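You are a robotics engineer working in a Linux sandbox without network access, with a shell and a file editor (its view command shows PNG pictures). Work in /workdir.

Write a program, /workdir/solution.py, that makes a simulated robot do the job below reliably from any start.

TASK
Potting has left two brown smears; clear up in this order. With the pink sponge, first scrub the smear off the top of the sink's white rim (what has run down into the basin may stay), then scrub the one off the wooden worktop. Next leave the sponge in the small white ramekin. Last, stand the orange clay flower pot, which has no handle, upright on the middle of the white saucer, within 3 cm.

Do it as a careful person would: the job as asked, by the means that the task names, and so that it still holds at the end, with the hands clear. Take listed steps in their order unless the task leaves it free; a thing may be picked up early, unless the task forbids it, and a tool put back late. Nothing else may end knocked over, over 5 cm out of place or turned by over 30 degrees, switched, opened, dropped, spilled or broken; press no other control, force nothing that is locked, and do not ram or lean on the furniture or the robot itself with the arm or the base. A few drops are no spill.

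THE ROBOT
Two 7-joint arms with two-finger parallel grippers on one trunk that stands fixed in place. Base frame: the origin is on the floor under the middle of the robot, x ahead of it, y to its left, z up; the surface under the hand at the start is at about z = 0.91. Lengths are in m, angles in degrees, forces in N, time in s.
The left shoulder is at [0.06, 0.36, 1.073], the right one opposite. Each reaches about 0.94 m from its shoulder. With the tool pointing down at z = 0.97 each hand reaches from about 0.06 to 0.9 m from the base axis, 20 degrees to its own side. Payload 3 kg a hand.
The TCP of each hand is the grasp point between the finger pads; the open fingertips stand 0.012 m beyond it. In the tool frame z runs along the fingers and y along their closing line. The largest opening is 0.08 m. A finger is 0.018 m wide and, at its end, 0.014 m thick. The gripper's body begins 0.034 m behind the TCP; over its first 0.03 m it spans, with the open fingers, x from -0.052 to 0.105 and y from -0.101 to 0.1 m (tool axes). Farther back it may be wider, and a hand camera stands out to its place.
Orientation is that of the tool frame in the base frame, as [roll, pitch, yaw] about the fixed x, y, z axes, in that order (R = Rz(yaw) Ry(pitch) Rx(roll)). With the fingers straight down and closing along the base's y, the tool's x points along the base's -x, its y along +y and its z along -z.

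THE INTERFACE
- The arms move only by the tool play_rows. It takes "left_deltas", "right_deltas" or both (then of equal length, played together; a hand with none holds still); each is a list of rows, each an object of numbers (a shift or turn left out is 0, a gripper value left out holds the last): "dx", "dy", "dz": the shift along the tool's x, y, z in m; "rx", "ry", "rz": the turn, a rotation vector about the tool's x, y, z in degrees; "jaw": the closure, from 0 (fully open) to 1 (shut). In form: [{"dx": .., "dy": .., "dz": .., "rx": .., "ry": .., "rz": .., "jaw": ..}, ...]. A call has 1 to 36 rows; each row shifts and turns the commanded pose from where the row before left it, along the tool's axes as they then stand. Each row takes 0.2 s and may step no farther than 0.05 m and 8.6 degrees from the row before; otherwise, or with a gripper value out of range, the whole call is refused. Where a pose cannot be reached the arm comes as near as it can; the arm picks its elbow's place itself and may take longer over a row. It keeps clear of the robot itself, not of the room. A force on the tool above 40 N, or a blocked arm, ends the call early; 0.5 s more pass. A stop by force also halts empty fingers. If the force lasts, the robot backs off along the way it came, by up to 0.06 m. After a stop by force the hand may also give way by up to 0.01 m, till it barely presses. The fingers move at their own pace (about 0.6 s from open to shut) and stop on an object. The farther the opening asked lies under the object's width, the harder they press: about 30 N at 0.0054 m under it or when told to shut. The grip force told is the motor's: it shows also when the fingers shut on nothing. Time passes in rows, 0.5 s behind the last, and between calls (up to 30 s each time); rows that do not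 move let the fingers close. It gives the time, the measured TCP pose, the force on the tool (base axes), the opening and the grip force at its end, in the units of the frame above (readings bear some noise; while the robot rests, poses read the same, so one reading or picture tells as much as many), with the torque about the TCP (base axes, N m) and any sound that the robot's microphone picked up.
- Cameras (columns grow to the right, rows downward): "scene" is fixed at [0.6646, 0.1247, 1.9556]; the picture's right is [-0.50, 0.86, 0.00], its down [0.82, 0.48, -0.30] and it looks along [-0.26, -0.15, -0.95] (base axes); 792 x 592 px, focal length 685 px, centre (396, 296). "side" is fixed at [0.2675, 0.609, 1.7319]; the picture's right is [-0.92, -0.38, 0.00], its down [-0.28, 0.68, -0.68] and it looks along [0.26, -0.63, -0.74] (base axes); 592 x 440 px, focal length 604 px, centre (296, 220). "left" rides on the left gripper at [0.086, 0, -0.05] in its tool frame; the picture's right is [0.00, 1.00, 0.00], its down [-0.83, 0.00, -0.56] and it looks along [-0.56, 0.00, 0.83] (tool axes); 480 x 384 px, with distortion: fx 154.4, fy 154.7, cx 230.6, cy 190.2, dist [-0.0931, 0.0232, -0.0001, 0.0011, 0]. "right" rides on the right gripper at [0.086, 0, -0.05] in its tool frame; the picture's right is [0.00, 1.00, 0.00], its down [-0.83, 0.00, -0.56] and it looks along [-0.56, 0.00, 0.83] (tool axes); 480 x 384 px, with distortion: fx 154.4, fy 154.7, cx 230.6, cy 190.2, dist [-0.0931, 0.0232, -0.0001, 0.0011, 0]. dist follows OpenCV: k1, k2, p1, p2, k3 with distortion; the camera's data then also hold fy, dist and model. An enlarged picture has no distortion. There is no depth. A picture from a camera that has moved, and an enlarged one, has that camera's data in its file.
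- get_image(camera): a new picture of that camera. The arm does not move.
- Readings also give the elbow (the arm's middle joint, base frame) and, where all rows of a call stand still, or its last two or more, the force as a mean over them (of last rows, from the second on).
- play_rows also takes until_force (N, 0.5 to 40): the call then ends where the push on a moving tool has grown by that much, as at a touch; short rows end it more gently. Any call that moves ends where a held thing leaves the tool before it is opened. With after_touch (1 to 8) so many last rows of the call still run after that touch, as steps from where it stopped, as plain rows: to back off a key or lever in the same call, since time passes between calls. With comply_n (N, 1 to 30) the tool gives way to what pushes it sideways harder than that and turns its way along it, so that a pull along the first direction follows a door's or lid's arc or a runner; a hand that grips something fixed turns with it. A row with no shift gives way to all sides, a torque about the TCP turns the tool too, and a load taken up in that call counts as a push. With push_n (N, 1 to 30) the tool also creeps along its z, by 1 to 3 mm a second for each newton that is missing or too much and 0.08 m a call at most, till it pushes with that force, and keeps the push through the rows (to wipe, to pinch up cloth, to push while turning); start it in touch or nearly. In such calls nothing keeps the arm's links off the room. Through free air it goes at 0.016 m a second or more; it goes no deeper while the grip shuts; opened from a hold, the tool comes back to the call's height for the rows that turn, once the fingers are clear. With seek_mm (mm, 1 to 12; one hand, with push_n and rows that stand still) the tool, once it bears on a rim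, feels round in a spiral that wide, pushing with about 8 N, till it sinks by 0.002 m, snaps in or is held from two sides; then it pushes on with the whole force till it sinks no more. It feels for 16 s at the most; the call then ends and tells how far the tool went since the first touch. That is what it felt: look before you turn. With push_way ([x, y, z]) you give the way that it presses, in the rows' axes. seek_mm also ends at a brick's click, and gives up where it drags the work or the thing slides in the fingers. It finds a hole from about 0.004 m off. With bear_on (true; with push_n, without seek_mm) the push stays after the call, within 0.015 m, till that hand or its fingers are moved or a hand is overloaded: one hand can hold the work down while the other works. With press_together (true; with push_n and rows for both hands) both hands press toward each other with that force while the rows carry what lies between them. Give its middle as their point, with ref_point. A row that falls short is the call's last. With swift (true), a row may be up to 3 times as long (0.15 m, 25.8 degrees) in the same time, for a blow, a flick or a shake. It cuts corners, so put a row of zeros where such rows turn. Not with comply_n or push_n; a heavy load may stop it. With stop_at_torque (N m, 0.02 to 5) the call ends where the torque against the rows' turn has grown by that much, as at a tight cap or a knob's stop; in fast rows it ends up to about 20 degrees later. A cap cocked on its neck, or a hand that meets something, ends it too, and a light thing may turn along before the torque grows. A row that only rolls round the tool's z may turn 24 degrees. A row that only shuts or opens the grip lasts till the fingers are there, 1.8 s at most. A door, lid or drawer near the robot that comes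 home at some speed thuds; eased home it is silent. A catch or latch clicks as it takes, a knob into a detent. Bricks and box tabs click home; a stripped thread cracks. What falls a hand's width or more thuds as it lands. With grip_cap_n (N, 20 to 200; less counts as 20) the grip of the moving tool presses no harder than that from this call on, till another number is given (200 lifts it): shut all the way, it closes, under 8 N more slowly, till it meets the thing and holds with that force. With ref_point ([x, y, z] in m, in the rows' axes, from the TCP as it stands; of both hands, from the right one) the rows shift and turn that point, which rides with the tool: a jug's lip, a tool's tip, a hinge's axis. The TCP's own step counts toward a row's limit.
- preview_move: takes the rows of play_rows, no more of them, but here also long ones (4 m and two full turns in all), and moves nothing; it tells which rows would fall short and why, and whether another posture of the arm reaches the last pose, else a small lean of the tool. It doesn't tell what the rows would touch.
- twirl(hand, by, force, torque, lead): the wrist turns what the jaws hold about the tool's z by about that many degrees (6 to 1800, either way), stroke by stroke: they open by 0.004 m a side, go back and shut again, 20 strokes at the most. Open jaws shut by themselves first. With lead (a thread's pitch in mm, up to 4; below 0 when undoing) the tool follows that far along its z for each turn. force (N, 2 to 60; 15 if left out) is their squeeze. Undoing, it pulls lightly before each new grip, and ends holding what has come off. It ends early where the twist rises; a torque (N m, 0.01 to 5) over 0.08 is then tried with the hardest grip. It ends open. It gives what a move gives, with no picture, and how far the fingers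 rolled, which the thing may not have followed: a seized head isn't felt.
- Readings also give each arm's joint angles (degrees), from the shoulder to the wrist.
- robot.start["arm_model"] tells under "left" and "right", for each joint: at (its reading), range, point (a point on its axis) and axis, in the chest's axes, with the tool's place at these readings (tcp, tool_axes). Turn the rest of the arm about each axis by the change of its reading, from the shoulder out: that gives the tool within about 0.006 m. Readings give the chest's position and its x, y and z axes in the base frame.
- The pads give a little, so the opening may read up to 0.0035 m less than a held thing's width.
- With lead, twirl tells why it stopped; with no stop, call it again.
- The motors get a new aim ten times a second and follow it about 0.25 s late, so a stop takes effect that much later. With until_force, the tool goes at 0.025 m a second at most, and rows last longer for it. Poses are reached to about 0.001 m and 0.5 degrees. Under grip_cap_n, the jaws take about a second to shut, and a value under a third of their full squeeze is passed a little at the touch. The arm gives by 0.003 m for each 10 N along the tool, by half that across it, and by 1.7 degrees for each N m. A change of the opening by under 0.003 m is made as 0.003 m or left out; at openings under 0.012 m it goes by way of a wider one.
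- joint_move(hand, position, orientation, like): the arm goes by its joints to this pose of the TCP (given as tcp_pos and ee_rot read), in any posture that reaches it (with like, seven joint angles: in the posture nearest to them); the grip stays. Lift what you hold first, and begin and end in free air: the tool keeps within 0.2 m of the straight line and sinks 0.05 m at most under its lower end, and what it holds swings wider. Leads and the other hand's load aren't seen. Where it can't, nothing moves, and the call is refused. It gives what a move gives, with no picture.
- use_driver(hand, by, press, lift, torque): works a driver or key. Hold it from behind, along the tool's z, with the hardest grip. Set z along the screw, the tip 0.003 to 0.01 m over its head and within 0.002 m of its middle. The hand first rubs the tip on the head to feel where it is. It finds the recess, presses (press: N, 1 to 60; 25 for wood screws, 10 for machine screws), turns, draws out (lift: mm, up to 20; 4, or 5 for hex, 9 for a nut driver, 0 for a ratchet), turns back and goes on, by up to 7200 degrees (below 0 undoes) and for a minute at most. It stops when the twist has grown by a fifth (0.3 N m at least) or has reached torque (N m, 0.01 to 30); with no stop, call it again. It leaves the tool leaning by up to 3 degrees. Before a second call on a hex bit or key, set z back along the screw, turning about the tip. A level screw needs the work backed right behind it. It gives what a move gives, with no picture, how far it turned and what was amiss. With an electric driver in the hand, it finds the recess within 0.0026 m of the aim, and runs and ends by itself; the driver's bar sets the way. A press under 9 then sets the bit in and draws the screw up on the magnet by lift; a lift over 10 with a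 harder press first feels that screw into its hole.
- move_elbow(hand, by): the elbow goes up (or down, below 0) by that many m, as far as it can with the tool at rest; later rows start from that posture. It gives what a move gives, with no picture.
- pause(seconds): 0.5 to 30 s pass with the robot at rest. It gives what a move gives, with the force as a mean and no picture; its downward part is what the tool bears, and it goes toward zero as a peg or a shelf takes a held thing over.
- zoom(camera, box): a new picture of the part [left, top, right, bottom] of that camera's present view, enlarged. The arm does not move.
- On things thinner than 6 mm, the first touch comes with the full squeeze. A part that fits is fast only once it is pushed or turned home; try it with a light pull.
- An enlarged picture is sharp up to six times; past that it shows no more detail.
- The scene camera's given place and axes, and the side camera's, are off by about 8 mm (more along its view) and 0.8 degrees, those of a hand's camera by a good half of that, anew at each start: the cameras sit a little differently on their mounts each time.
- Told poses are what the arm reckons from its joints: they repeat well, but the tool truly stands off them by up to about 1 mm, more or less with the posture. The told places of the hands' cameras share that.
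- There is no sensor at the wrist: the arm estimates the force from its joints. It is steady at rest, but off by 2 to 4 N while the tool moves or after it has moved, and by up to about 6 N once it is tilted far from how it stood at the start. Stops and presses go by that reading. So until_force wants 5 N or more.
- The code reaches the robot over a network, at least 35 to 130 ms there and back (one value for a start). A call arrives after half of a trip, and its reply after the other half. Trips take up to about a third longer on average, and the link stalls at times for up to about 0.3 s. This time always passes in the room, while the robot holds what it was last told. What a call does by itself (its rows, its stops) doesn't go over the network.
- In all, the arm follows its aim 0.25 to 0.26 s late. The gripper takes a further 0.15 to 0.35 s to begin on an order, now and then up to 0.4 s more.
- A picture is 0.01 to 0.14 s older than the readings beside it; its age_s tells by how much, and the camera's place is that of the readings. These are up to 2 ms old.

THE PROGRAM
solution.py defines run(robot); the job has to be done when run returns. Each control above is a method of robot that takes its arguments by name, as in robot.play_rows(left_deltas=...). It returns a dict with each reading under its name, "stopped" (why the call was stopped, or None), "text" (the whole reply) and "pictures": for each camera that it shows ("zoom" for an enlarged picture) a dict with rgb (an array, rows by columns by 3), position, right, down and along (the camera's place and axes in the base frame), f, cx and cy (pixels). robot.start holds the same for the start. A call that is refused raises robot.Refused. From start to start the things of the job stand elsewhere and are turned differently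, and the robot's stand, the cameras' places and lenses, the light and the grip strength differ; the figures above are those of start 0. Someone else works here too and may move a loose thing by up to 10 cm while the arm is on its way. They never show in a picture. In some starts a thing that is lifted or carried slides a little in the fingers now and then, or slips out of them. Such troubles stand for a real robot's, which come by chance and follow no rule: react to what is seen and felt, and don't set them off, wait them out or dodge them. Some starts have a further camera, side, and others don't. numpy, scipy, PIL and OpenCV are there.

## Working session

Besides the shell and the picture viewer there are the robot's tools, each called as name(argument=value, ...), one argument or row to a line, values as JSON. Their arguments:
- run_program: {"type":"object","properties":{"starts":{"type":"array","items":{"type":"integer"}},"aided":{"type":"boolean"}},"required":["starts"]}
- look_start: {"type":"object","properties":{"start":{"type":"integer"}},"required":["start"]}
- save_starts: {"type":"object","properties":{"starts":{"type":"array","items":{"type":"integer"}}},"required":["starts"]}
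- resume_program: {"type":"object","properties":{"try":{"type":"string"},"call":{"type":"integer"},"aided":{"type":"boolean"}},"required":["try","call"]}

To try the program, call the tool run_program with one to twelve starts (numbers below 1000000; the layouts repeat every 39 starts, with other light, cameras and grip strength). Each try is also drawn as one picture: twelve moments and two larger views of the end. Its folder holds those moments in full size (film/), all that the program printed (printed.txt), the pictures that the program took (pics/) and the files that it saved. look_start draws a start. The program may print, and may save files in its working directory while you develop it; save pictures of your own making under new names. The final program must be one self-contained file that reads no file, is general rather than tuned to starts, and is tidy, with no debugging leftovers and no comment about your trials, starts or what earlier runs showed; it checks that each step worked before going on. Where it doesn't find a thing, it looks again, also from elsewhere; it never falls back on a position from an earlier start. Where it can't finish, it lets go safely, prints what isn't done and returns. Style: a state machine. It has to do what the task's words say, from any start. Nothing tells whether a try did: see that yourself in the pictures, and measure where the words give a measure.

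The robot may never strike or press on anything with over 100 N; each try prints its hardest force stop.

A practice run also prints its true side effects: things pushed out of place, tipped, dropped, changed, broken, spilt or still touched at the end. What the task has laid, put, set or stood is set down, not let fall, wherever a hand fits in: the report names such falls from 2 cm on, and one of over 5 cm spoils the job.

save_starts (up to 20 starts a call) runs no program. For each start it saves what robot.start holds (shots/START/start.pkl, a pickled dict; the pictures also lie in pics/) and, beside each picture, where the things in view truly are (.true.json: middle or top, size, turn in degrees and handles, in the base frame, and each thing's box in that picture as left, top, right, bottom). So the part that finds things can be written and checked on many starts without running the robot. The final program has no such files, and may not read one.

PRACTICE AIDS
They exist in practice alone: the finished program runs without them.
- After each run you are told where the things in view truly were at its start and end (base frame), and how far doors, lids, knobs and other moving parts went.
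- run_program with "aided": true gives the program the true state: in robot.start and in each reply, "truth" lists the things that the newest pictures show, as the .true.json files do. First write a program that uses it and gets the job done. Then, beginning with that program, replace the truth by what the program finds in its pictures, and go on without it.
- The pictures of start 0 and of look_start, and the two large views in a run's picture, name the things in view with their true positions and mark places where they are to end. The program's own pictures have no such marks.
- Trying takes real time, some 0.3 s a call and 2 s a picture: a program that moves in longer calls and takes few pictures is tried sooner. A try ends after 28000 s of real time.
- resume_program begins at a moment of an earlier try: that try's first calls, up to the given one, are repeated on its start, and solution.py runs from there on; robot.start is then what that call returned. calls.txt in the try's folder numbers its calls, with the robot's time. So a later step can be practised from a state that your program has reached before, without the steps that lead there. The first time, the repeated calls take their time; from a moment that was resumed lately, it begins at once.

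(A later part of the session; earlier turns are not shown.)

run_program(
  starts=[76,77,78,79,80,81,82,83,84,85,86,87],
)

```text
start 76: the program ran to its end; ended at 171 s after 125 calls; force stops 0; side effects: none; picture: runs/024_start76/film.png
truly, at the start (base frame, m): pink sponge middle [0.43, -0.07, 0.923]; ramekin middle [0.535, -0.05, 0.933], turned 62.0 degrees; flower pot middle [0.503, -0.184, 0.95], turned -97.0 degrees; saucer middle [0.682, -0.084, 0.92], turned 176.0 degrees; kettle lid middle [0.655, -0.387, 1.125], turned to -0.0 degrees (shut 0.0, open 82.0); kettle middle [0.645, -0.413, 1.024], turned -110.0 degrees; kettle switch middle [0.546, -0.402, 0.948], turned to 0.0 degrees (shut 0.0, open 14.0); tap spout middle [0.762, 0.295, 1.175], turned to 0.0 degrees (shut -50.0, open 50.0); kettle plug middle [0.871, -0.5, 1.114], turned -90.0 degrees; kettle base middle [0.656, -0.383, 0.921], turned -110.0 degrees; kettle socket switch middle [0.879, -0.526, 1.149], turned to 9.0 degrees (shut -9.0, open 9.0); red mug middle [0.406, -0.448, 0.956], turned -70.0 degrees; long spoon middle [0.41, -0.33, 0.913], turned -82.0 degrees; salad spinner lid middle [0.438, -0.69, 1.051], turned to -0.0 degrees (shut 0.0, open 100.0); kettle cord middle [0.837, -0.481, 0.963]; sugar canister lid middle [0.79, -0.66, 1.055], turned -90.0 degrees
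truly, at the end (base frame, m): pink sponge middle [0.535, -0.049, 0.934]; ramekin middle [0.534, -0.048, 0.933], turned 62.0 degrees; flower pot middle [0.681, -0.083, 0.959], turned -92.0 degrees; saucer middle [0.682, -0.084, 0.92], turned 176.0 degrees; kettle lid middle [0.655, -0.387, 1.125], turned to -0.0 degrees (shut 0.0, open 82.0); kettle middle [0.645, -0.413, 1.024], turned -110.0 degrees; long spoon middle [0.41, -0.33, 0.913], turned -82.0 degrees; kettle switch middle [0.546, -0.402, 0.948], turned to 0.0 degrees (shut 0.0, open 14.0); kettle base middle [0.656, -0.383, 0.921], turned -110.0 degrees; red mug middle [0.406, -0.448, 0.956], turned -70.0 degrees
truly, parts that move: kettle lid turns from 0 (shut) to 82 (open) degrees: -0 at the start, -0 to -0 on the way, -0 at the end; kettle switch turns from 0 (shut) to 14 (open) degrees: 0 at the start, 0 to 0 on the way, 0 at the end; tap spout turns from -50 (shut) to 50 (open) degrees: 0 at the start, 0 to 0 on the way, 0 at the end; kettle socket switch turns from -9 (shut) to 9 (open) degrees: 9 at the start, 9 to 9 on the way, 9 at the end; salad spinner lid turns from 0 (shut) to 100 (open) degrees: -0 at the start, -0 to -0 on the way, -0 at the end; salad spinner basket turns from 0 (shut) to 360 (open) degrees: -0 at the start, -0 to -0 on the way, -0 at the end; cold tap turns from 0 (shut) to 90 (open) degrees: 0 at the start, 0 to 0 on the way, 0 at the end; hot tap turns from 0 (shut) to 90 (open) degrees: 0 at the start, 0 to 0 on the way, 0 at the end
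done ['POT', 'RIM', 'SPONGE', 'WORKTOP'] visits {} cpu 7

start 77: the program ran to its end; ended at 185 s after 126 calls; force stops 0; side effects: none; picture: runs/024_start77/film.png
truly, at the start (base frame, m): pink sponge middle [0.43, -0.07, 0.923]; ramekin middle [0.58, -0.044, 0.933], turned -139.0 degrees; flower pot middle [0.567, -0.179, 0.95], turned -60.0 degrees; saucer middle [0.772, -0.074, 0.92], turned 73.0 degrees; kettle lid middle [0.655, -0.387, 1.125], turned to -0.0 degrees (shut 0.0, open 82.0); tap spout middle [0.762, 0.295, 1.175], turned to 0.0 degrees (shut -50.0, open 50.0); kettle switch middle [0.546, -0.402, 0.948], turned to 0.0 degrees (shut 0.0, open 14.0); red mug middle [0.406, -0.447, 0.956], turned -70.0 degrees; kettle middle [0.645, -0.413, 1.024], turned -110.0 degrees; long spoon middle [0.41, -0.33, 0.913], turned -82.0 degrees; cold tap middle [0.83, 0.224, 0.97], turned to 0.0 degrees (shut 0.0, open 90.0); sink plug middle [0.83, 0.07, 0.947], turned -90.0 degrees; kettle base middle [0.656, -0.383, 0.921], turned -110.0 degrees; fox planter middle [0.943, 0.037, 1.068], turned -90.0 degrees; vinegar cruet middle [0.963, 0.17, 1.085], turned -90.0 degrees; salad spinner lid middle [0.439, -0.69, 1.051], turned to -0.0 degrees (shut 0.0, open 100.0)
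truly, at the end (base frame, m): pink sponge middle [0.581, -0.044, 0.933]; ramekin middle [0.58, -0.043, 0.933], turned -139.0 degrees; flower pot middle [0.771, -0.073, 0.959], turned -53.0 degrees; saucer middle [0.772, -0.074, 0.92], turned 73.0 degrees; kettle lid middle [0.655, -0.387, 1.125], turned to -0.0 degrees (shut 0.0, open 82.0); kettle middle [0.645, -0.413, 1.024], turned -110.0 degrees; long spoon middle [0.41, -0.33, 0.913], turned -82.0 degrees; kettle switch middle [0.546, -0.402, 0.948], turned to 0.0 degrees (shut 0.0, open 14.0); kettle base middle [0.656, -0.383, 0.921], turned -110.0 degrees; red mug middle [0.406, -0.447, 0.956], turned -70.0 degrees
truly, parts that move: kettle lid turns from 0 (shut) to 82 (open) degrees: -0 at the start, -0 to -0 on the way, -0 at the end; tap spout turns from -50 (shut) to 50 (open) degrees: 0 at the start, 0 to 0 on the way, 0 at the end; kettle switch turns from 0 (shut) to 14 (open) degrees: 0 at the start, 0 to 0 on the way, 0 at the end; cold tap turns from 0 (shut) to 90 (open) degrees: 0 at the start, 0 to 0 on the way, 0 at the end; salad spinner lid turns from 0 (shut) to 100 (open) degrees: -0 at the start, -0 to -0 on the way, -0 at the end; salad spinner basket turns from 0 (shut) to 360 (open) degrees: -0 at the start, -0 to -0 on the way, -0 at the end; hot tap turns from 0 (shut) to 90 (open) degrees: 0 at the start, 0 to 0 on the way, 0 at the end
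done ['POT', 'RIM', 'SPONGE', 'WORKTOP'] visits {} cpu 7

start 78: the program ran to its end; ended at 183 s after 127 calls; force stops 0; side effects: none; picture: runs/024_start78/film.png
truly, at the start (base frame, m): pink sponge middle [0.43, 0.03, 0.923]; ramekin middle [0.533, -0.02, 0.933], turned 178.0 degrees; flower pot middle [0.53, -0.12, 0.95], turned -90.0 degrees; saucer middle [0.765, -0.041, 0.92], turned 99.0 degrees; kettle lid middle [0.655, -0.287, 1.125], turned to -0.0 degrees (shut 0.0, open 82.0); kettle middle [0.645, -0.313, 1.024], turned -110.0 degrees; tap spout middle [0.762, 0.395, 1.175], turned to 0.0 degrees (shut -50.0, open 50.0); kettle switch middle [0.546, -0.302, 0.948], turned to 0.0 degrees (shut 0.0, open 14.0); kettle base middle [0.656, -0.283, 0.921], turned -110.0 degrees; kettle plug middle [0.871, -0.4, 1.114], turned -90.0 degrees; kettle socket switch middle [0.879, -0.426, 1.149], turned to 9.0 degrees (shut -9.0, open 9.0); kettle cord middle [0.837, -0.381, 0.963]; red mug middle [0.406, -0.348, 0.956], turned -70.0 degrees; long spoon middle [0.41, -0.23, 0.913], turned -82.0 degrees; cold tap middle [0.83, 0.324, 0.97], turned to 0.0 degrees (shut 0.0, open 90.0); sugar canister lid middle [0.79, -0.56, 1.055], turned -90.0 degrees
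truly, at the end (base frame, m): pink sponge middle [0.534, -0.019, 0.934]; ramekin middle [0.534, -0.019, 0.933], turned 178.0 degrees; flower pot middle [0.764, -0.041, 0.959], turned -86.0 degrees; saucer middle [0.765, -0.041, 0.92], turned 99.0 degrees; kettle lid middle [0.655, -0.287, 1.125], turned to -0.0 degrees (shut 0.0, open 82.0); kettle middle [0.645, -0.313, 1.024], turned -110.0 degrees; kettle switch middle [0.546, -0.302, 0.948], turned to 0.0 degrees (shut 0.0, open 14.0); long spoon middle [0.41, -0.23, 0.913], turned -82.0 degrees; red mug middle [0.406, -0.348, 0.956], turned -70.0 degrees; kettle base middle [0.656, -0.283, 0.921], turned -110.0 degrees; kettle plug middle [0.871, -0.4, 1.114], turned -90.0 degrees
truly, parts that move: kettle lid turns from 0 (shut) to 82 (open) degrees: -0 at the start, -0 to -0 on the way, -0 at the end; tap spout turns from -50 (shut) to 50 (open) degrees: 0 at the start, 0 to 0 on the way, 0 at the end; kettle switch turns from 0 (shut) to 14 (open) degrees: 0 at the start, 0 to 0 on the way, 0 at the end; kettle socket switch turns from -9 (shut) to 9 (open) degrees: 9 at the start, 9 to 9 on the way, 9 at the end; cold tap turns from 0 (shut) to 90 (open) degrees: 0 at the start, 0 to 0 on the way, 0 at the end; salad spinner lid turns from 0 (shut) to 100 (open) degrees: -0 at the start, -0 to -0 on the way, -0 at the end; salad spinner basket turns from 0 (shut) to 360 (open) degrees: -0 at the start, -0 to -0 on the way, -0 at the end
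done ['POT', 'RIM', 'SPONGE', 'WORKTOP'] visits {} cpu 7

start 79: the program ran to its end; ended at 180 s after 129 calls; force stops 0; side effects: none; picture: runs/024_start79/film.png
truly, at the start (base frame, m): pink sponge middle [0.38, -0.02, 0.923]; ramekin middle [0.503, -0.002, 0.933], turned 3.0 degrees; flower pot middle [0.452, -0.126, 0.95], turned 20.0 degrees; saucer middle [0.726, -0.114, 0.92], turned 0.0 degrees; kettle lid middle [0.605, -0.337, 1.125], turned to -0.0 degrees (shut 0.0, open 82.0); tap spout middle [0.712, 0.345, 1.175], turned to 0.0 degrees (shut -50.0, open 50.0); kettle middle [0.595, -0.363, 1.024], turned -110.0 degrees; kettle switch middle [0.496, -0.352, 0.948], turned to 0.0 degrees (shut 0.0, open 14.0); red mug middle [0.356, -0.397, 0.956], turned -70.0 degrees; long spoon middle [0.36, -0.28, 0.913], turned -82.0 degrees; kettle base middle [0.606, -0.333, 0.921], turned -110.0 degrees; cold tap middle [0.78, 0.274, 0.97], turned to 0.0 degrees (shut 0.0, open 90.0); sink plug middle [0.78, 0.12, 0.947], turned -90.0 degrees; salad spinner lid middle [0.389, -0.64, 1.051], turned to -0.0 degrees (shut 0.0, open 100.0); kettle plug middle [0.821, -0.45, 1.114], turned -90.0 degrees; kettle socket switch middle [0.829, -0.476, 1.149], turned to 9.0 degrees (shut -9.0, open 9.0)
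truly, at the end (base frame, m): pink sponge middle [0.503, -0.001, 0.934]; ramekin middle [0.503, -0.001, 0.933], turned 2.0 degrees; flower pot middle [0.725, -0.113, 0.959], turned 22.0 degrees; saucer middle [0.726, -0.114, 0.92], turned 0.0 degrees; kettle lid middle [0.605, -0.337, 1.125], turned to -0.0 degrees (shut 0.0, open 82.0); kettle middle [0.595, -0.363, 1.024], turned -110.0 degrees; kettle switch middle [0.496, -0.352, 0.948], turned to 0.0 degrees (shut 0.0, open 14.0); kettle base middle [0.606, -0.333, 0.921], turned -110.0 degrees; long spoon middle [0.36, -0.28, 0.913], turned -82.0 degrees; red mug middle [0.356, -0.397, 0.956], turned -70.0 degrees; tap spout middle [0.712, 0.345, 1.175], turned to 0.0 degrees (shut -50.0, open 50.0); kettle plug middle [0.821, -0.45, 1.114], turned -90.0 degrees
truly, parts that move: kettle lid turns from 0 (shut) to 82 (open) degrees: -0 at the start, -0 to -0 on the way, -0 at the end; tap spout turns from -50 (shut) to 50 (open) degrees: 0 at the start, 0 to 0 on the way, 0 at the end; kettle switch turns from 0 (shut) to 14 (open) degrees: 0 at the start, 0 to 0 on the way, 0 at the end; cold tap turns from 0 (shut) to 90 (open) degrees: 0 at the start, 0 to 0 on the way, 0 at the end; salad spinner lid turns from 0 (shut) to 100 (open) degrees: -0 at the start, -0 to -0 on the way, -0 at the end; kettle socket switch turns from -9 (shut) to 9 (open) degrees: 9 at the start, 9 to 9 on the way, 9 at the end; salad spinner basket turns from 0 (shut) to 360 (open) degrees: -0 at the start, -0 to -0 on the way, -0 at the end
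done ['POT', 'RIM', 'SPONGE', 'WORKTOP'] visits {} cpu 7

start 80: the program ran to its end; ended at 200 s after 149 calls; force stops 0; side effects: none; picture: runs/024_start80/film.png
truly, at the start (base frame, m): pink sponge middle [0.38, -0.02, 0.923]; ramekin middle [0.456, -0.063, 0.933], turned 177.0 degrees; flower pot middle [0.48, -0.17, 0.95], turned -90.0 degrees; saucer middle [0.694, -0.041, 0.92], turned -168.0 degrees; kettle lid middle [0.605, -0.337, 1.125], turned to -0.0 degrees (shut 0.0, open 82.0); kettle middle [0.595, -0.363, 1.024], turned -110.0 degrees; tap spout middle [0.712, 0.345, 1.175], turned to 0.0 degrees (shut -50.0, open 50.0); kettle switch middle [0.496, -0.352, 0.948], turned to 0.0 degrees (shut 0.0, open 14.0); kettle base middle [0.606, -0.333, 0.921], turned -110.0 degrees; red mug middle [0.356, -0.398, 0.956], turned -70.0 degrees; long spoon middle [0.36, -0.28, 0.913], turned -82.0 degrees; kettle plug middle [0.821, -0.45, 1.114], turned -90.0 degrees; sink plug middle [0.78, 0.12, 0.947], turned -90.0 degrees; cold tap middle [0.78, 0.274, 0.97], turned to 0.0 degrees (shut 0.0, open 90.0); kettle socket switch middle [0.829, -0.476, 1.149], turned to 9.0 degrees (shut -9.0, open 9.0); fox planter middle [0.893, 0.087, 1.068], turned -90.0 degrees
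truly, at the end (base frame, m): pink sponge middle [0.457, -0.064, 0.934]; ramekin middle [0.456, -0.063, 0.933], turned 177.0 degrees; flower pot middle [0.694, -0.04, 0.959], turned -93.0 degrees; saucer middle [0.694, -0.041, 0.92], turned -168.0 degrees; kettle lid middle [0.605, -0.337, 1.125], turned to -0.0 degrees (shut 0.0, open 82.0); kettle middle [0.595, -0.363, 1.024], turned -110.0 degrees; kettle switch middle [0.496, -0.352, 0.948], turned to 0.0 degrees (shut 0.0, open 14.0); kettle base middle [0.606, -0.333, 0.921], turned -110.0 degrees; long spoon middle [0.36, -0.28, 0.913], turned -82.0 degrees; red mug middle [0.356, -0.398, 0.956], turned -70.0 degrees; tap spout middle [0.712, 0.345, 1.175], turned to 0.0 degrees (shut -50.0, open 50.0); kettle plug middle [0.821, -0.45, 1.114], turned -90.0 degrees
truly, parts that move: kettle lid turns from 0 (shut) to 82 (open) degrees: -0 at the start, -0 to -0 on the way, -0 at the end; tap spout turns from -50 (shut) to 50 (open) degrees: 0 at the start, 0 to 0 on the way, 0 at the end; kettle switch turns from 0 (shut) to 14 (open) degrees: 0 at the start, 0 to 0 on the way, 0 at the end; cold tap turns from 0 (shut) to 90 (open) degrees: 0 at the start, 0 to 0 on the way, 0 at the end; kettle socket switch turns from -9 (shut) to 9 (open) degrees: 9 at the start, 9 to 9 on the way, 9 at the end; salad spinner lid turns from 0 (shut) to 100 (open) degrees: -0 at the start, -0 to -0 on the way, -0 at the end
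done ['POT', 'RIM', 'SPONGE', 'WORKTOP'] visits {'TAKE_SPONGE': 2} cpu 7

start 81: the program ran to its end; ended at 176 s after 126 calls; force stops 0; side effects: none; picture: runs/024_start81/film.png
truly, at the start (base frame, m): pink sponge middle [0.38, -0.02, 0.923]; ramekin middle [0.514, -0.007, 0.933], turned -14.0 degrees; flower pot middle [0.51, -0.136, 0.95], turned -88.0 degrees; saucer middle [0.668, -0.035, 0.92], turned 78.0 degrees; kettle lid middle [0.605, -0.337, 1.125], turned to -0.0 degrees (shut 0.0, open 82.0); kettle middle [0.595, -0.363, 1.024], turned -110.0 degrees; tap spout middle [0.712, 0.345, 1.175], turned to 0.0 degrees (shut -50.0, open 50.0); kettle switch middle [0.496, -0.352, 0.948], turned to 0.0 degrees (shut 0.0, open 14.0); red mug middle [0.356, -0.397, 0.956], turned -70.0 degrees; long spoon middle [0.36, -0.28, 0.913], turned -82.0 degrees; kettle base middle [0.606, -0.333, 0.921], turned -110.0 degrees; cold tap middle [0.78, 0.274, 0.97], turned to 0.0 degrees (shut 0.0, open 90.0); salad spinner lid middle [0.389, -0.64, 1.051], turned to -0.0 degrees (shut 0.0, open 100.0); kettle plug middle [0.821, -0.45, 1.114], turned -90.0 degrees; kettle cord middle [0.787, -0.431, 0.963]; sink plug middle [0.78, 0.12, 0.947], turned -90.0 degrees
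truly, at the end (base frame, m): pink sponge middle [0.514, -0.007, 0.934]; ramekin middle [0.514, -0.006, 0.933], turned -14.0 degrees; flower pot middle [0.668, -0.034, 0.959], turned -93.0 degrees; saucer middle [0.668, -0.035, 0.92], turned 78.0 degrees; kettle lid middle [0.605, -0.337, 1.125], turned to -0.0 degrees (shut 0.0, open 82.0); kettle middle [0.595, -0.363, 1.024], turned -110.0 degrees; kettle switch middle [0.496, -0.352, 0.948], turned to 0.0 degrees (shut 0.0, open 14.0); kettle base middle [0.606, -0.333, 0.921], turned -110.0 degrees; long spoon middle [0.36, -0.28, 0.913], turned -82.0 degrees; red mug middle [0.356, -0.397, 0.956], turned -70.0 degrees; tap spout middle [0.712, 0.345, 1.175], turned to 0.0 degrees (shut -50.0, open 50.0); kettle plug middle [0.821, -0.45, 1.114], turned -90.0 degrees
truly, parts that move: kettle lid turns from 0 (shut) to 82 (open) degrees: -0 at the start, -0 to -0 on the way, -0 at the end; tap spout turns from -50 (shut) to 50 (open) degrees: 0 at the start, 0 to 0 on the way, 0 at the end; kettle switch turns from 0 (shut) to 14 (open) degrees: 0 at the start, 0 to 0 on the way, 0 at the end; cold tap turns from 0 (shut) to 90 (open) degrees: 0 at the start, 0 to 0 on the way, 0 at the end; salad spinner lid turns from 0 (shut) to 100 (open) degrees: -0 at the start, -0 to -0 on the way, -0 at the end; salad spinner basket turns from 0 (shut) to 360 (open) degrees: -0 at the start, -0 to -0 on the way, -0 at the end; hot tap turns from 0 (shut) to 90 (open) degrees: 0 at the start, 0 to 0 on the way, 0 at the end
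done ['POT', 'RIM', 'SPONGE', 'WORKTOP'] visits {} cpu 7

start 82: the program ran to its end; ended at 184 s after 130 calls; force stops 0; side effects: none; picture: runs/024_start82/film.png
truly, at the start (base frame, m): pink sponge middle [0.38, -0.02, 0.923]; ramekin middle [0.485, -0.049, 0.933], turned -164.0 degrees; flower pot middle [0.422, -0.165, 0.95], turned 84.0 degrees; saucer middle [0.691, -0.086, 0.92], turned -96.0 degrees; kettle lid middle [0.605, -0.337, 1.125], turned to -0.0 degrees (shut 0.0, open 82.0); kettle middle [0.595, -0.363, 1.024], turned -110.0 degrees; kettle switch middle [0.496, -0.352, 0.948], turned to 0.0 degrees (shut 0.0, open 14.0); tap spout middle [0.712, 0.345, 1.175], turned to 0.0 degrees (shut -50.0, open 50.0); red mug middle [0.356, -0.397, 0.956], turned -70.0 degrees; kettle base middle [0.606, -0.333, 0.921], turned -110.0 degrees; salad spinner lid middle [0.389, -0.64, 1.051], turned to -0.0 degrees (shut 0.0, open 100.0); kettle plug middle [0.821, -0.45, 1.114], turned -90.0 degrees; kettle socket switch middle [0.829, -0.476, 1.149], turned to 9.0 degrees (shut -9.0, open 9.0); long spoon middle [0.36, -0.28, 0.913], turned -82.0 degrees; cold tap middle [0.78, 0.274, 0.97], turned to 0.0 degrees (shut 0.0, open 90.0); sink plug middle [0.78, 0.12, 0.947], turned -90.0 degrees
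truly, at the end (base frame, m): pink sponge middle [0.484, -0.05, 0.934]; ramekin middle [0.485, -0.049, 0.933], turned -164.0 degrees; flower pot middle [0.69, -0.085, 0.959], turned 88.0 degrees; saucer middle [0.691, -0.086, 0.92], turned -95.0 degrees; kettle lid middle [0.605, -0.337, 1.125], turned to -0.0 degrees (shut 0.0, open 82.0); kettle middle [0.595, -0.363, 1.024], turned -110.0 degrees; kettle switch middle [0.496, -0.352, 0.948], turned to 0.0 degrees (shut 0.0, open 14.0); kettle base middle [0.606, -0.333, 0.921], turned -110.0 degrees; long spoon middle [0.36, -0.28, 0.913], turned -82.0 degrees; red mug middle [0.356, -0.397, 0.956], turned -70.0 degrees; tap spout middle [0.712, 0.345, 1.175], turned to 0.0 degrees (shut -50.0, open 50.0); kettle plug middle [0.821, -0.45, 1.114], turned -90.0 degrees
truly, parts that move: kettle lid turns from 0 (shut) to 82 (open) degrees: -0 at the start, -0 to -0 on the way, -0 at the end; kettle switch turns from 0 (shut) to 14 (open) degrees: 0 at the start, 0 to 0 on the way, 0 at the end; tap spout turns from -50 (shut) to 50 (open) degrees: 0 at the start, 0 to 0 on the way, 0 at the end; salad spinner lid turns from 0 (shut) to 100 (open) degrees: -0 at the start, -0 to -0 on the way, -0 at the end; kettle socket switch turns from -9 (shut) to 9 (open) degrees: 9 at the start, 9 to 9 on the way, 9 at the end; cold tap turns from 0 (shut) to 90 (open) degrees: 0 at the start, 0 to 0 on the way, 0 at the end; salad spinner basket turns from 0 (shut) to 360 (open) degrees: -0 at the start, -0 to -0 on the way, -0 at the end
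done ['POT', 'RIM', 'SPONGE', 'WORKTOP'] visits {} cpu 7

start 83: the program ran to its end; ended at 169 s after 127 calls; force stops 0; side effects: none; picture: runs/024_start83/film.png
truly, at the start (base frame, m): pink sponge middle [0.38, -0.02, 0.923]; ramekin middle [0.507, -0.011, 0.933], turned -51.0 degrees; flower pot middle [0.396, -0.203, 0.95], turned -82.0 degrees; saucer middle [0.672, -0.099, 0.92], turned 89.0 degrees; kettle lid middle [0.605, -0.337, 1.125], turned to -0.0 degrees (shut 0.0, open 82.0); kettle middle [0.595, -0.363, 1.024], turned -110.0 degrees; kettle switch middle [0.496, -0.352, 0.948], turned to 0.0 degrees (shut 0.0, open 14.0); tap spout middle [0.712, 0.345, 1.175], turned to 0.0 degrees (shut -50.0, open 50.0); kettle base middle [0.606, -0.333, 0.921], turned -110.0 degrees; red mug middle [0.356, -0.397, 0.956], turned -70.0 degrees; kettle plug middle [0.821, -0.45, 1.114], turned -90.0 degrees; long spoon middle [0.36, -0.28, 0.913], turned -82.0 degrees; kettle socket switch middle [0.829, -0.476, 1.149], turned to 9.0 degrees (shut -9.0, open 9.0); kettle cord middle [0.787, -0.431, 0.963]; salad spinner lid middle [0.389, -0.64, 1.051], turned to -0.0 degrees (shut 0.0, open 100.0); sugar canister lid middle [0.74, -0.61, 1.055], turned -90.0 degrees
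truly, at the end (base frame, m): pink sponge middle [0.508, -0.011, 0.933]; ramekin middle [0.507, -0.01, 0.933], turned -52.0 degrees; flower pot middle [0.673, -0.099, 0.959], turned -81.0 degrees; saucer middle [0.672, -0.1, 0.92], turned 89.0 degrees; kettle lid middle [0.605, -0.337, 1.125], turned to -0.0 degrees (shut 0.0, open 82.0); kettle middle [0.595, -0.363, 1.024], turned -110.0 degrees; kettle switch middle [0.496, -0.352, 0.948], turned to 0.0 degrees (shut 0.0, open 14.0); kettle base middle [0.606, -0.333, 0.921], turned -110.0 degrees; long spoon middle [0.36, -0.28, 0.913], turned -82.0 degrees; red mug middle [0.356, -0.397, 0.956], turned -70.0 degrees; tap spout middle [0.712, 0.345, 1.175], turned to 0.0 degrees (shut -50.0, open 50.0); kettle plug middle [0.821, -0.45, 1.114], turned -90.0 degrees
truly, parts that move: kettle lid turns from 0 (shut) to 82 (open) degrees: -0 at the start, -0 to -0 on the way, -0 at the end; kettle switch turns from 0 (shut) to 14 (open) degrees: 0 at the start, 0 to 0 on the way, 0 at the end; tap spout turns from -50 (shut) to 50 (open) degrees: 0 at the start, 0 to 0 on the way, 0 at the end; kettle socket switch turns from -9 (shut) to 9 (open) degrees: 9 at the start, 9 to 9 on the way, 9 at the end; salad spinner lid turns from 0 (shut) to 100 (open) degrees: -0 at the start, -0 to -0 on the way, -0 at the end; salad spinner basket turns from 0 (shut) to 360 (open) degrees: -0 at the start, -0 to -0 on the way, -0 at the end; cold tap turns from 0 (shut) to 90 (open) degrees: 0 at the start, 0 to 0 on the way, 0 at the end
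done ['POT', 'RIM', 'SPONGE', 'WORKTOP'] visits {} cpu 7

start 84: the program ran to its end; ended at 173 s after 128 calls; force stops 0; side effects: none; picture: runs/024_start84/film.png
truly, at the start (base frame, m): pink sponge middle [0.38, -0.07, 0.923]; ramekin middle [0.5, -0.056, 0.933], turned -125.0 degrees; flower pot middle [0.443, -0.2, 0.95], turned -86.0 degrees; saucer middle [0.692, -0.142, 0.92], turned -82.0 degrees; kettle lid middle [0.605, -0.387, 1.125], turned to -0.0 degrees (shut 0.0, open 82.0); tap spout middle [0.712, 0.295, 1.175], turned to 0.0 degrees (shut -50.0, open 50.0); fox planter middle [0.893, 0.037, 1.068], turned -90.0 degrees; sink plug middle [0.78, 0.07, 0.947], turned -90.0 degrees; kettle middle [0.595, -0.413, 1.024], turned -110.0 degrees; kettle switch middle [0.496, -0.402, 0.948], turned to 0.0 degrees (shut 0.0, open 14.0); cold tap middle [0.78, 0.224, 0.97], turned to 0.0 degrees (shut 0.0, open 90.0); red mug middle [0.356, -0.447, 0.956], turned -70.0 degrees; long spoon middle [0.36, -0.33, 0.913], turned -82.0 degrees; vinegar cruet middle [0.913, 0.17, 1.085], turned -90.0 degrees; kettle base middle [0.606, -0.383, 0.921], turned -110.0 degrees; cream jug middle [0.979, 0.073, 1.091], turned 60.0 degrees
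truly, at the end (base frame, m): pink sponge middle [0.5, -0.056, 0.934]; ramekin middle [0.5, -0.055, 0.933], turned -125.0 degrees; flower pot middle [0.69, -0.143, 0.959], turned -89.0 degrees; saucer middle [0.691, -0.143, 0.92], turned -81.0 degrees; kettle lid middle [0.605, -0.387, 1.125], turned to -0.0 degrees (shut 0.0, open 82.0); kettle middle [0.595, -0.413, 1.024], turned -110.0 degrees; kettle switch middle [0.496, -0.402, 0.948], turned to 0.0 degrees (shut 0.0, open 14.0); long spoon middle [0.36, -0.33, 0.913], turned -82.0 degrees; kettle base middle [0.606, -0.383, 0.921], turned -110.0 degrees; red mug middle [0.356, -0.447, 0.956], turned -70.0 degrees; tap spout middle [0.712, 0.295, 1.175], turned to 0.0 degrees (shut -50.0, open 50.0); sink plug middle [0.78, 0.07, 0.947], turned -90.0 degrees; fox planter middle [0.893, 0.037, 1.068], turned -90.0 degrees
truly, parts that move: kettle lid turns from 0 (shut) to 82 (open) degrees: -0 at the start, -0 to -0 on the way, -0 at the end; tap spout turns from -50 (shut) to 50 (open) degrees: 0 at the start, 0 to 0 on the way, 0 at the end; kettle switch turns from 0 (shut) to 14 (open) degrees: 0 at the start, 0 to 0 on the way, 0 at the end; cold tap turns from 0 (shut) to 90 (open) degrees: 0 at the start, 0 to 0 on the way, 0 at the end; salad spinner lid turns from 0 (shut) to 100 (open) degrees: -0 at the start, -0 to -0 on the way, -0 at the end
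done ['POT', 'RIM', 'SPONGE', 'WORKTOP'] visits {} cpu 7

start 85: the program ran to its end; ended at 180 s after 129 calls; force stops 0; side effects: none; picture: runs/024_start85/film.png
truly, at the start (base frame, m): pink sponge middle [0.38, -0.02, 0.923]; ramekin middle [0.569, 0.001, 0.933], turned 150.0 degrees; flower pot middle [0.48, -0.17, 0.95], turned -90.0 degrees; saucer middle [0.737, -0.128, 0.92], turned 96.0 degrees; kettle lid middle [0.605, -0.337, 1.125], turned to -0.0 degrees (shut 0.0, open 82.0); kettle middle [0.595, -0.363, 1.024], turned -110.0 degrees; kettle switch middle [0.496, -0.352, 0.948], turned to 0.0 degrees (shut 0.0, open 14.0); kettle plug middle [0.821, -0.45, 1.114], turned -90.0 degrees; kettle socket switch middle [0.829, -0.476, 1.149], turned to 9.0 degrees (shut -9.0, open 9.0); kettle base middle [0.606, -0.333, 0.921], turned -110.0 degrees; red mug middle [0.356, -0.397, 0.956], turned -70.0 degrees; salad spinner lid middle [0.389, -0.64, 1.051], turned to -0.0 degrees (shut 0.0, open 100.0); tap spout middle [0.712, 0.345, 1.175], turned to 0.0 degrees (shut -50.0, open 50.0); sugar canister lid middle [0.74, -0.61, 1.055], turned -90.0 degrees; kettle cord middle [0.787, -0.431, 0.963]; long spoon middle [0.36, -0.28, 0.913], turned -82.0 degrees
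truly, at the end (base frame, m): pink sponge middle [0.569, 0.001, 0.933]; ramekin middle [0.569, 0.001, 0.933], turned 150.0 degrees; flower pot middle [0.736, -0.128, 0.959], turned -93.0 degrees; saucer middle [0.737, -0.128, 0.92], turned 96.0 degrees; kettle lid middle [0.605, -0.337, 1.125], turned to -0.0 degrees (shut 0.0, open 82.0); kettle middle [0.595, -0.363, 1.024], turned -110.0 degrees; kettle switch middle [0.496, -0.352, 0.948], turned to 0.0 degrees (shut 0.0, open 14.0); kettle base middle [0.606, -0.333, 0.921], turned -110.0 degrees; long spoon middle [0.36, -0.28, 0.913], turned -82.0 degrees; red mug middle [0.356, -0.397, 0.956], turned -70.0 degrees; tap spout middle [0.712, 0.345, 1.175], turned to 0.0 degrees (shut -50.0, open 50.0); kettle plug middle [0.821, -0.45, 1.114], turned -90.0 degrees
truly, parts that move: kettle lid turns from 0 (shut) to 82 (open) degrees: -0 at the start, -0 to -0 on the way, -0 at the end; kettle switch turns from 0 (shut) to 14 (open) degrees: 0 at the start, 0 to 0 on the way, 0 at the end; kettle socket switch turns from -9 (shut) to 9 (open) degrees: 9 at the start, 9 to 9 on the way, 9 at the end; salad spinner lid turns from 0 (shut) to 100 (open) degrees: -0 at the start, -0 to -0 on the way, -0 at the end; tap spout turns from -50 (shut) to 50 (open) degrees: 0 at the start, 0 to 0 on the way, 0 at the end; salad spinner basket turns from 0 (shut) to 360 (open) degrees: -0 at the start, -0 to -0 on the way, -0 at the end; cold tap turns from 0 (shut) to 90 (open) degrees: 0 at the start, 0 to 0 on the way, 0 at the end
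done ['POT', 'RIM', 'SPONGE', 'WORKTOP'] visits {} cpu 7

start 86: the program ran to its end; ended at 166 s after 123 calls; force stops 0; side effects: none; picture: runs/024_start86/film.png
truly, at the start (base frame, m): pink sponge middle [0.38, 0.03, 0.923]; ramekin middle [0.402, -0.068, 0.933], turned 76.0 degrees; flower pot middle [0.543, -0.087, 0.95], turned 2.0 degrees; saucer middle [0.704, -0.008, 0.92], turned -162.0 degrees; kettle lid middle [0.605, -0.287, 1.125], turned to -0.0 degrees (shut 0.0, open 82.0); kettle middle [0.595, -0.313, 1.024], turned -110.0 degrees; kettle plug middle [0.821, -0.4, 1.114], turned -90.0 degrees; tap spout middle [0.712, 0.395, 1.175], turned to 0.0 degrees (shut -50.0, open 50.0); kettle socket switch middle [0.829, -0.426, 1.149], turned to 9.0 degrees (shut -9.0, open 9.0); kettle base middle [0.606, -0.283, 0.921], turned -110.0 degrees; kettle switch middle [0.496, -0.302, 0.948], turned to 0.0 degrees (shut 0.0, open 14.0); kettle cord middle [0.787, -0.381, 0.963]; sugar canister lid middle [0.74, -0.56, 1.055], turned -90.0 degrees; red mug middle [0.356, -0.348, 0.956], turned -70.0 degrees; cold tap middle [0.78, 0.324, 0.97], turned to 0.0 degrees (shut 0.0, open 90.0); long spoon middle [0.36, -0.23, 0.913], turned -82.0 degrees
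truly, at the end (base frame, m): pink sponge middle [0.404, -0.068, 0.934]; ramekin middle [0.403, -0.068, 0.933], turned 75.0 degrees; flower pot middle [0.703, -0.008, 0.959], turned -2.0 degrees; saucer middle [0.704, -0.009, 0.92], turned -162.0 degrees; kettle lid middle [0.605, -0.287, 1.125], turned to -0.0 degrees (shut 0.0, open 82.0); kettle middle [0.595, -0.313, 1.024], turned -110.0 degrees; kettle switch middle [0.496, -0.302, 0.948], turned to 0.0 degrees (shut 0.0, open 14.0); kettle base middle [0.606, -0.283, 0.921], turned -110.0 degrees; long spoon middle [0.36, -0.23, 0.913], turned -82.0 degrees; red mug middle [0.356, -0.348, 0.956], turned -70.0 degrees; kettle plug middle [0.821, -0.4, 1.114], turned -90.0 degrees; tap spout middle [0.712, 0.395, 1.175], turned to 0.0 degrees (shut -50.0, open 50.0); kettle socket switch middle [0.829, -0.426, 1.149], turned to 9.0 degrees (shut -9.0, open 9.0); kettle cord middle [0.787, -0.381, 0.963]
truly, parts that move: kettle lid turns from 0 (shut) to 82 (open) degrees: -0 at the start, -0 to -0 on the way, -0 at the end; tap spout turns from -50 (shut) to 50 (open) degrees: 0 at the start, 0 to 0 on the way, 0 at the end; kettle socket switch turns from -9 (shut) to 9 (open) degrees: 9 at the start, 9 to 9 on the way, 9 at the end; kettle switch turns from 0 (shut) to 14 (open) degrees: 0 at the start, 0 to 0 on the way, 0 at the end; cold tap turns from 0 (shut) to 90 (open) degrees: 0 at the start, 0 to 0 on the way, 0 at the end; salad spinner lid turns from 0 (shut) to 100 (open) degrees: -0 at the start, -0 to -0 on the way, -0 at the end; salad spinner basket turns from 0 (shut) to 360 (open) degrees: -0 at the start, -0 to -0 on the way, -0 at the end; dishwasher power button slides from 0 (shut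) to 2 (open) mm: -0 at the start, -0 to -0 on the way, -0 at the end
done ['POT', 'RIM', 'SPONGE', 'WORKTOP'] visits {} cpu 7

start 87: the program ran to its end; ended at 193 s after 153 calls; force stops 0; side effects: none; picture: runs/024_start87/film.png
truly, at the start (base frame, m): pink sponge middle [0.43, -0.02, 0.923]; ramekin middle [0.526, -0.009, 0.933], turned 72.0 degrees; flower pot middle [0.532, -0.14, 0.95], turned 5.0 degrees; saucer middle [0.721, -0.046, 0.92], turned -96.0 degrees; kettle lid middle [0.655, -0.337, 1.125], turned to -0.0 degrees (shut 0.0, open 82.0); tap spout middle [0.762, 0.345, 1.175], turned to 0.0 degrees (shut -50.0, open 50.0); kettle middle [0.645, -0.363, 1.024], turned -110.0 degrees; kettle switch middle [0.546, -0.352, 0.948], turned to 0.0 degrees (shut 0.0, open 14.0); kettle base middle [0.656, -0.333, 0.921], turned -110.0 degrees; red mug middle [0.406, -0.397, 0.956], turned -70.0 degrees; long spoon middle [0.41, -0.28, 0.913], turned -82.0 degrees; cold tap middle [0.83, 0.274, 0.97], turned to 0.0 degrees (shut 0.0, open 90.0); sink plug middle [0.83, 0.12, 0.947], turned -90.0 degrees; kettle plug middle [0.871, -0.45, 1.114], turned -90.0 degrees; fox planter middle [0.943, 0.087, 1.068], turned -90.0 degrees; kettle socket switch middle [0.879, -0.476, 1.149], turned to 9.0 degrees (shut -9.0, open 9.0)
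truly, at the end (base frame, m): pink sponge middle [0.526, -0.009, 0.934]; ramekin middle [0.526, -0.008, 0.933], turned 73.0 degrees; flower pot middle [0.721, -0.046, 0.959], turned -1.0 degrees; saucer middle [0.721, -0.046, 0.92], turned -95.0 degrees; kettle lid middle [0.655, -0.337, 1.125], turned to -0.0 degrees (shut 0.0, open 82.0); kettle middle [0.645, -0.363, 1.024], turned -110.0 degrees; kettle switch middle [0.546, -0.352, 0.948], turned to 0.0 degrees (shut 0.0, open 14.0); long spoon middle [0.41, -0.28, 0.913], turned -82.0 degrees; red mug middle [0.406, -0.397, 0.956], turned -70.0 degrees; kettle base middle [0.656, -0.333, 0.921], turned -110.0 degrees
truly, parts that move: kettle lid turns from 0 (shut) to 82 (open) degrees: -0 at the start, -0 to -0 on the way, -0 at the end; tap spout turns from -50 (shut) to 50 (open) degrees: 0 at the start, 0 to 0 on the way, 0 at the end; kettle switch turns from 0 (shut) to 14 (open) degrees: 0 at the start, 0 to 0 on the way, 0 at the end; cold tap turns from 0 (shut) to 90 (open) degrees: 0 at the start, 0 to 0 on the way, 0 at the end; kettle socket switch turns from -9 (shut) to 9 (open) degrees: 9 at the start, 9 to 9 on the way, 9 at the end; salad spinner lid turns from 0 (shut) to 100 (open) degrees: -0 at the start, -0 to -0 on the way, -0 at the end
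done ['POT', 'RIM', 'SPONGE', 'WORKTOP'] visits {'TAKE_SPONGE': 2, 'STAND_POT': 2} cpu 8
```

```bash
cd /workdir && cat dev/build.sh && dev/build.sh final && wc -l solution.py && grep -n -i -E "dbg|open\(|pickle|hook|trial|truth|debug|TODO|start [0-9]" solution.py; python3 -m py_compile solution.py && echo OK
```

```text
#!/bin/bash
cd /workdir
if [ "$1" = final ]; then cat dev/src/*.py | grep -v "^ *self\.dbg = " > solution.py; else cat dev/src/*.py dev/hook.py > solution.py; fi
python3 -m py_compile solution.py && wc -l solution.py
1524 solution.py
1524 solution.py
OK
```

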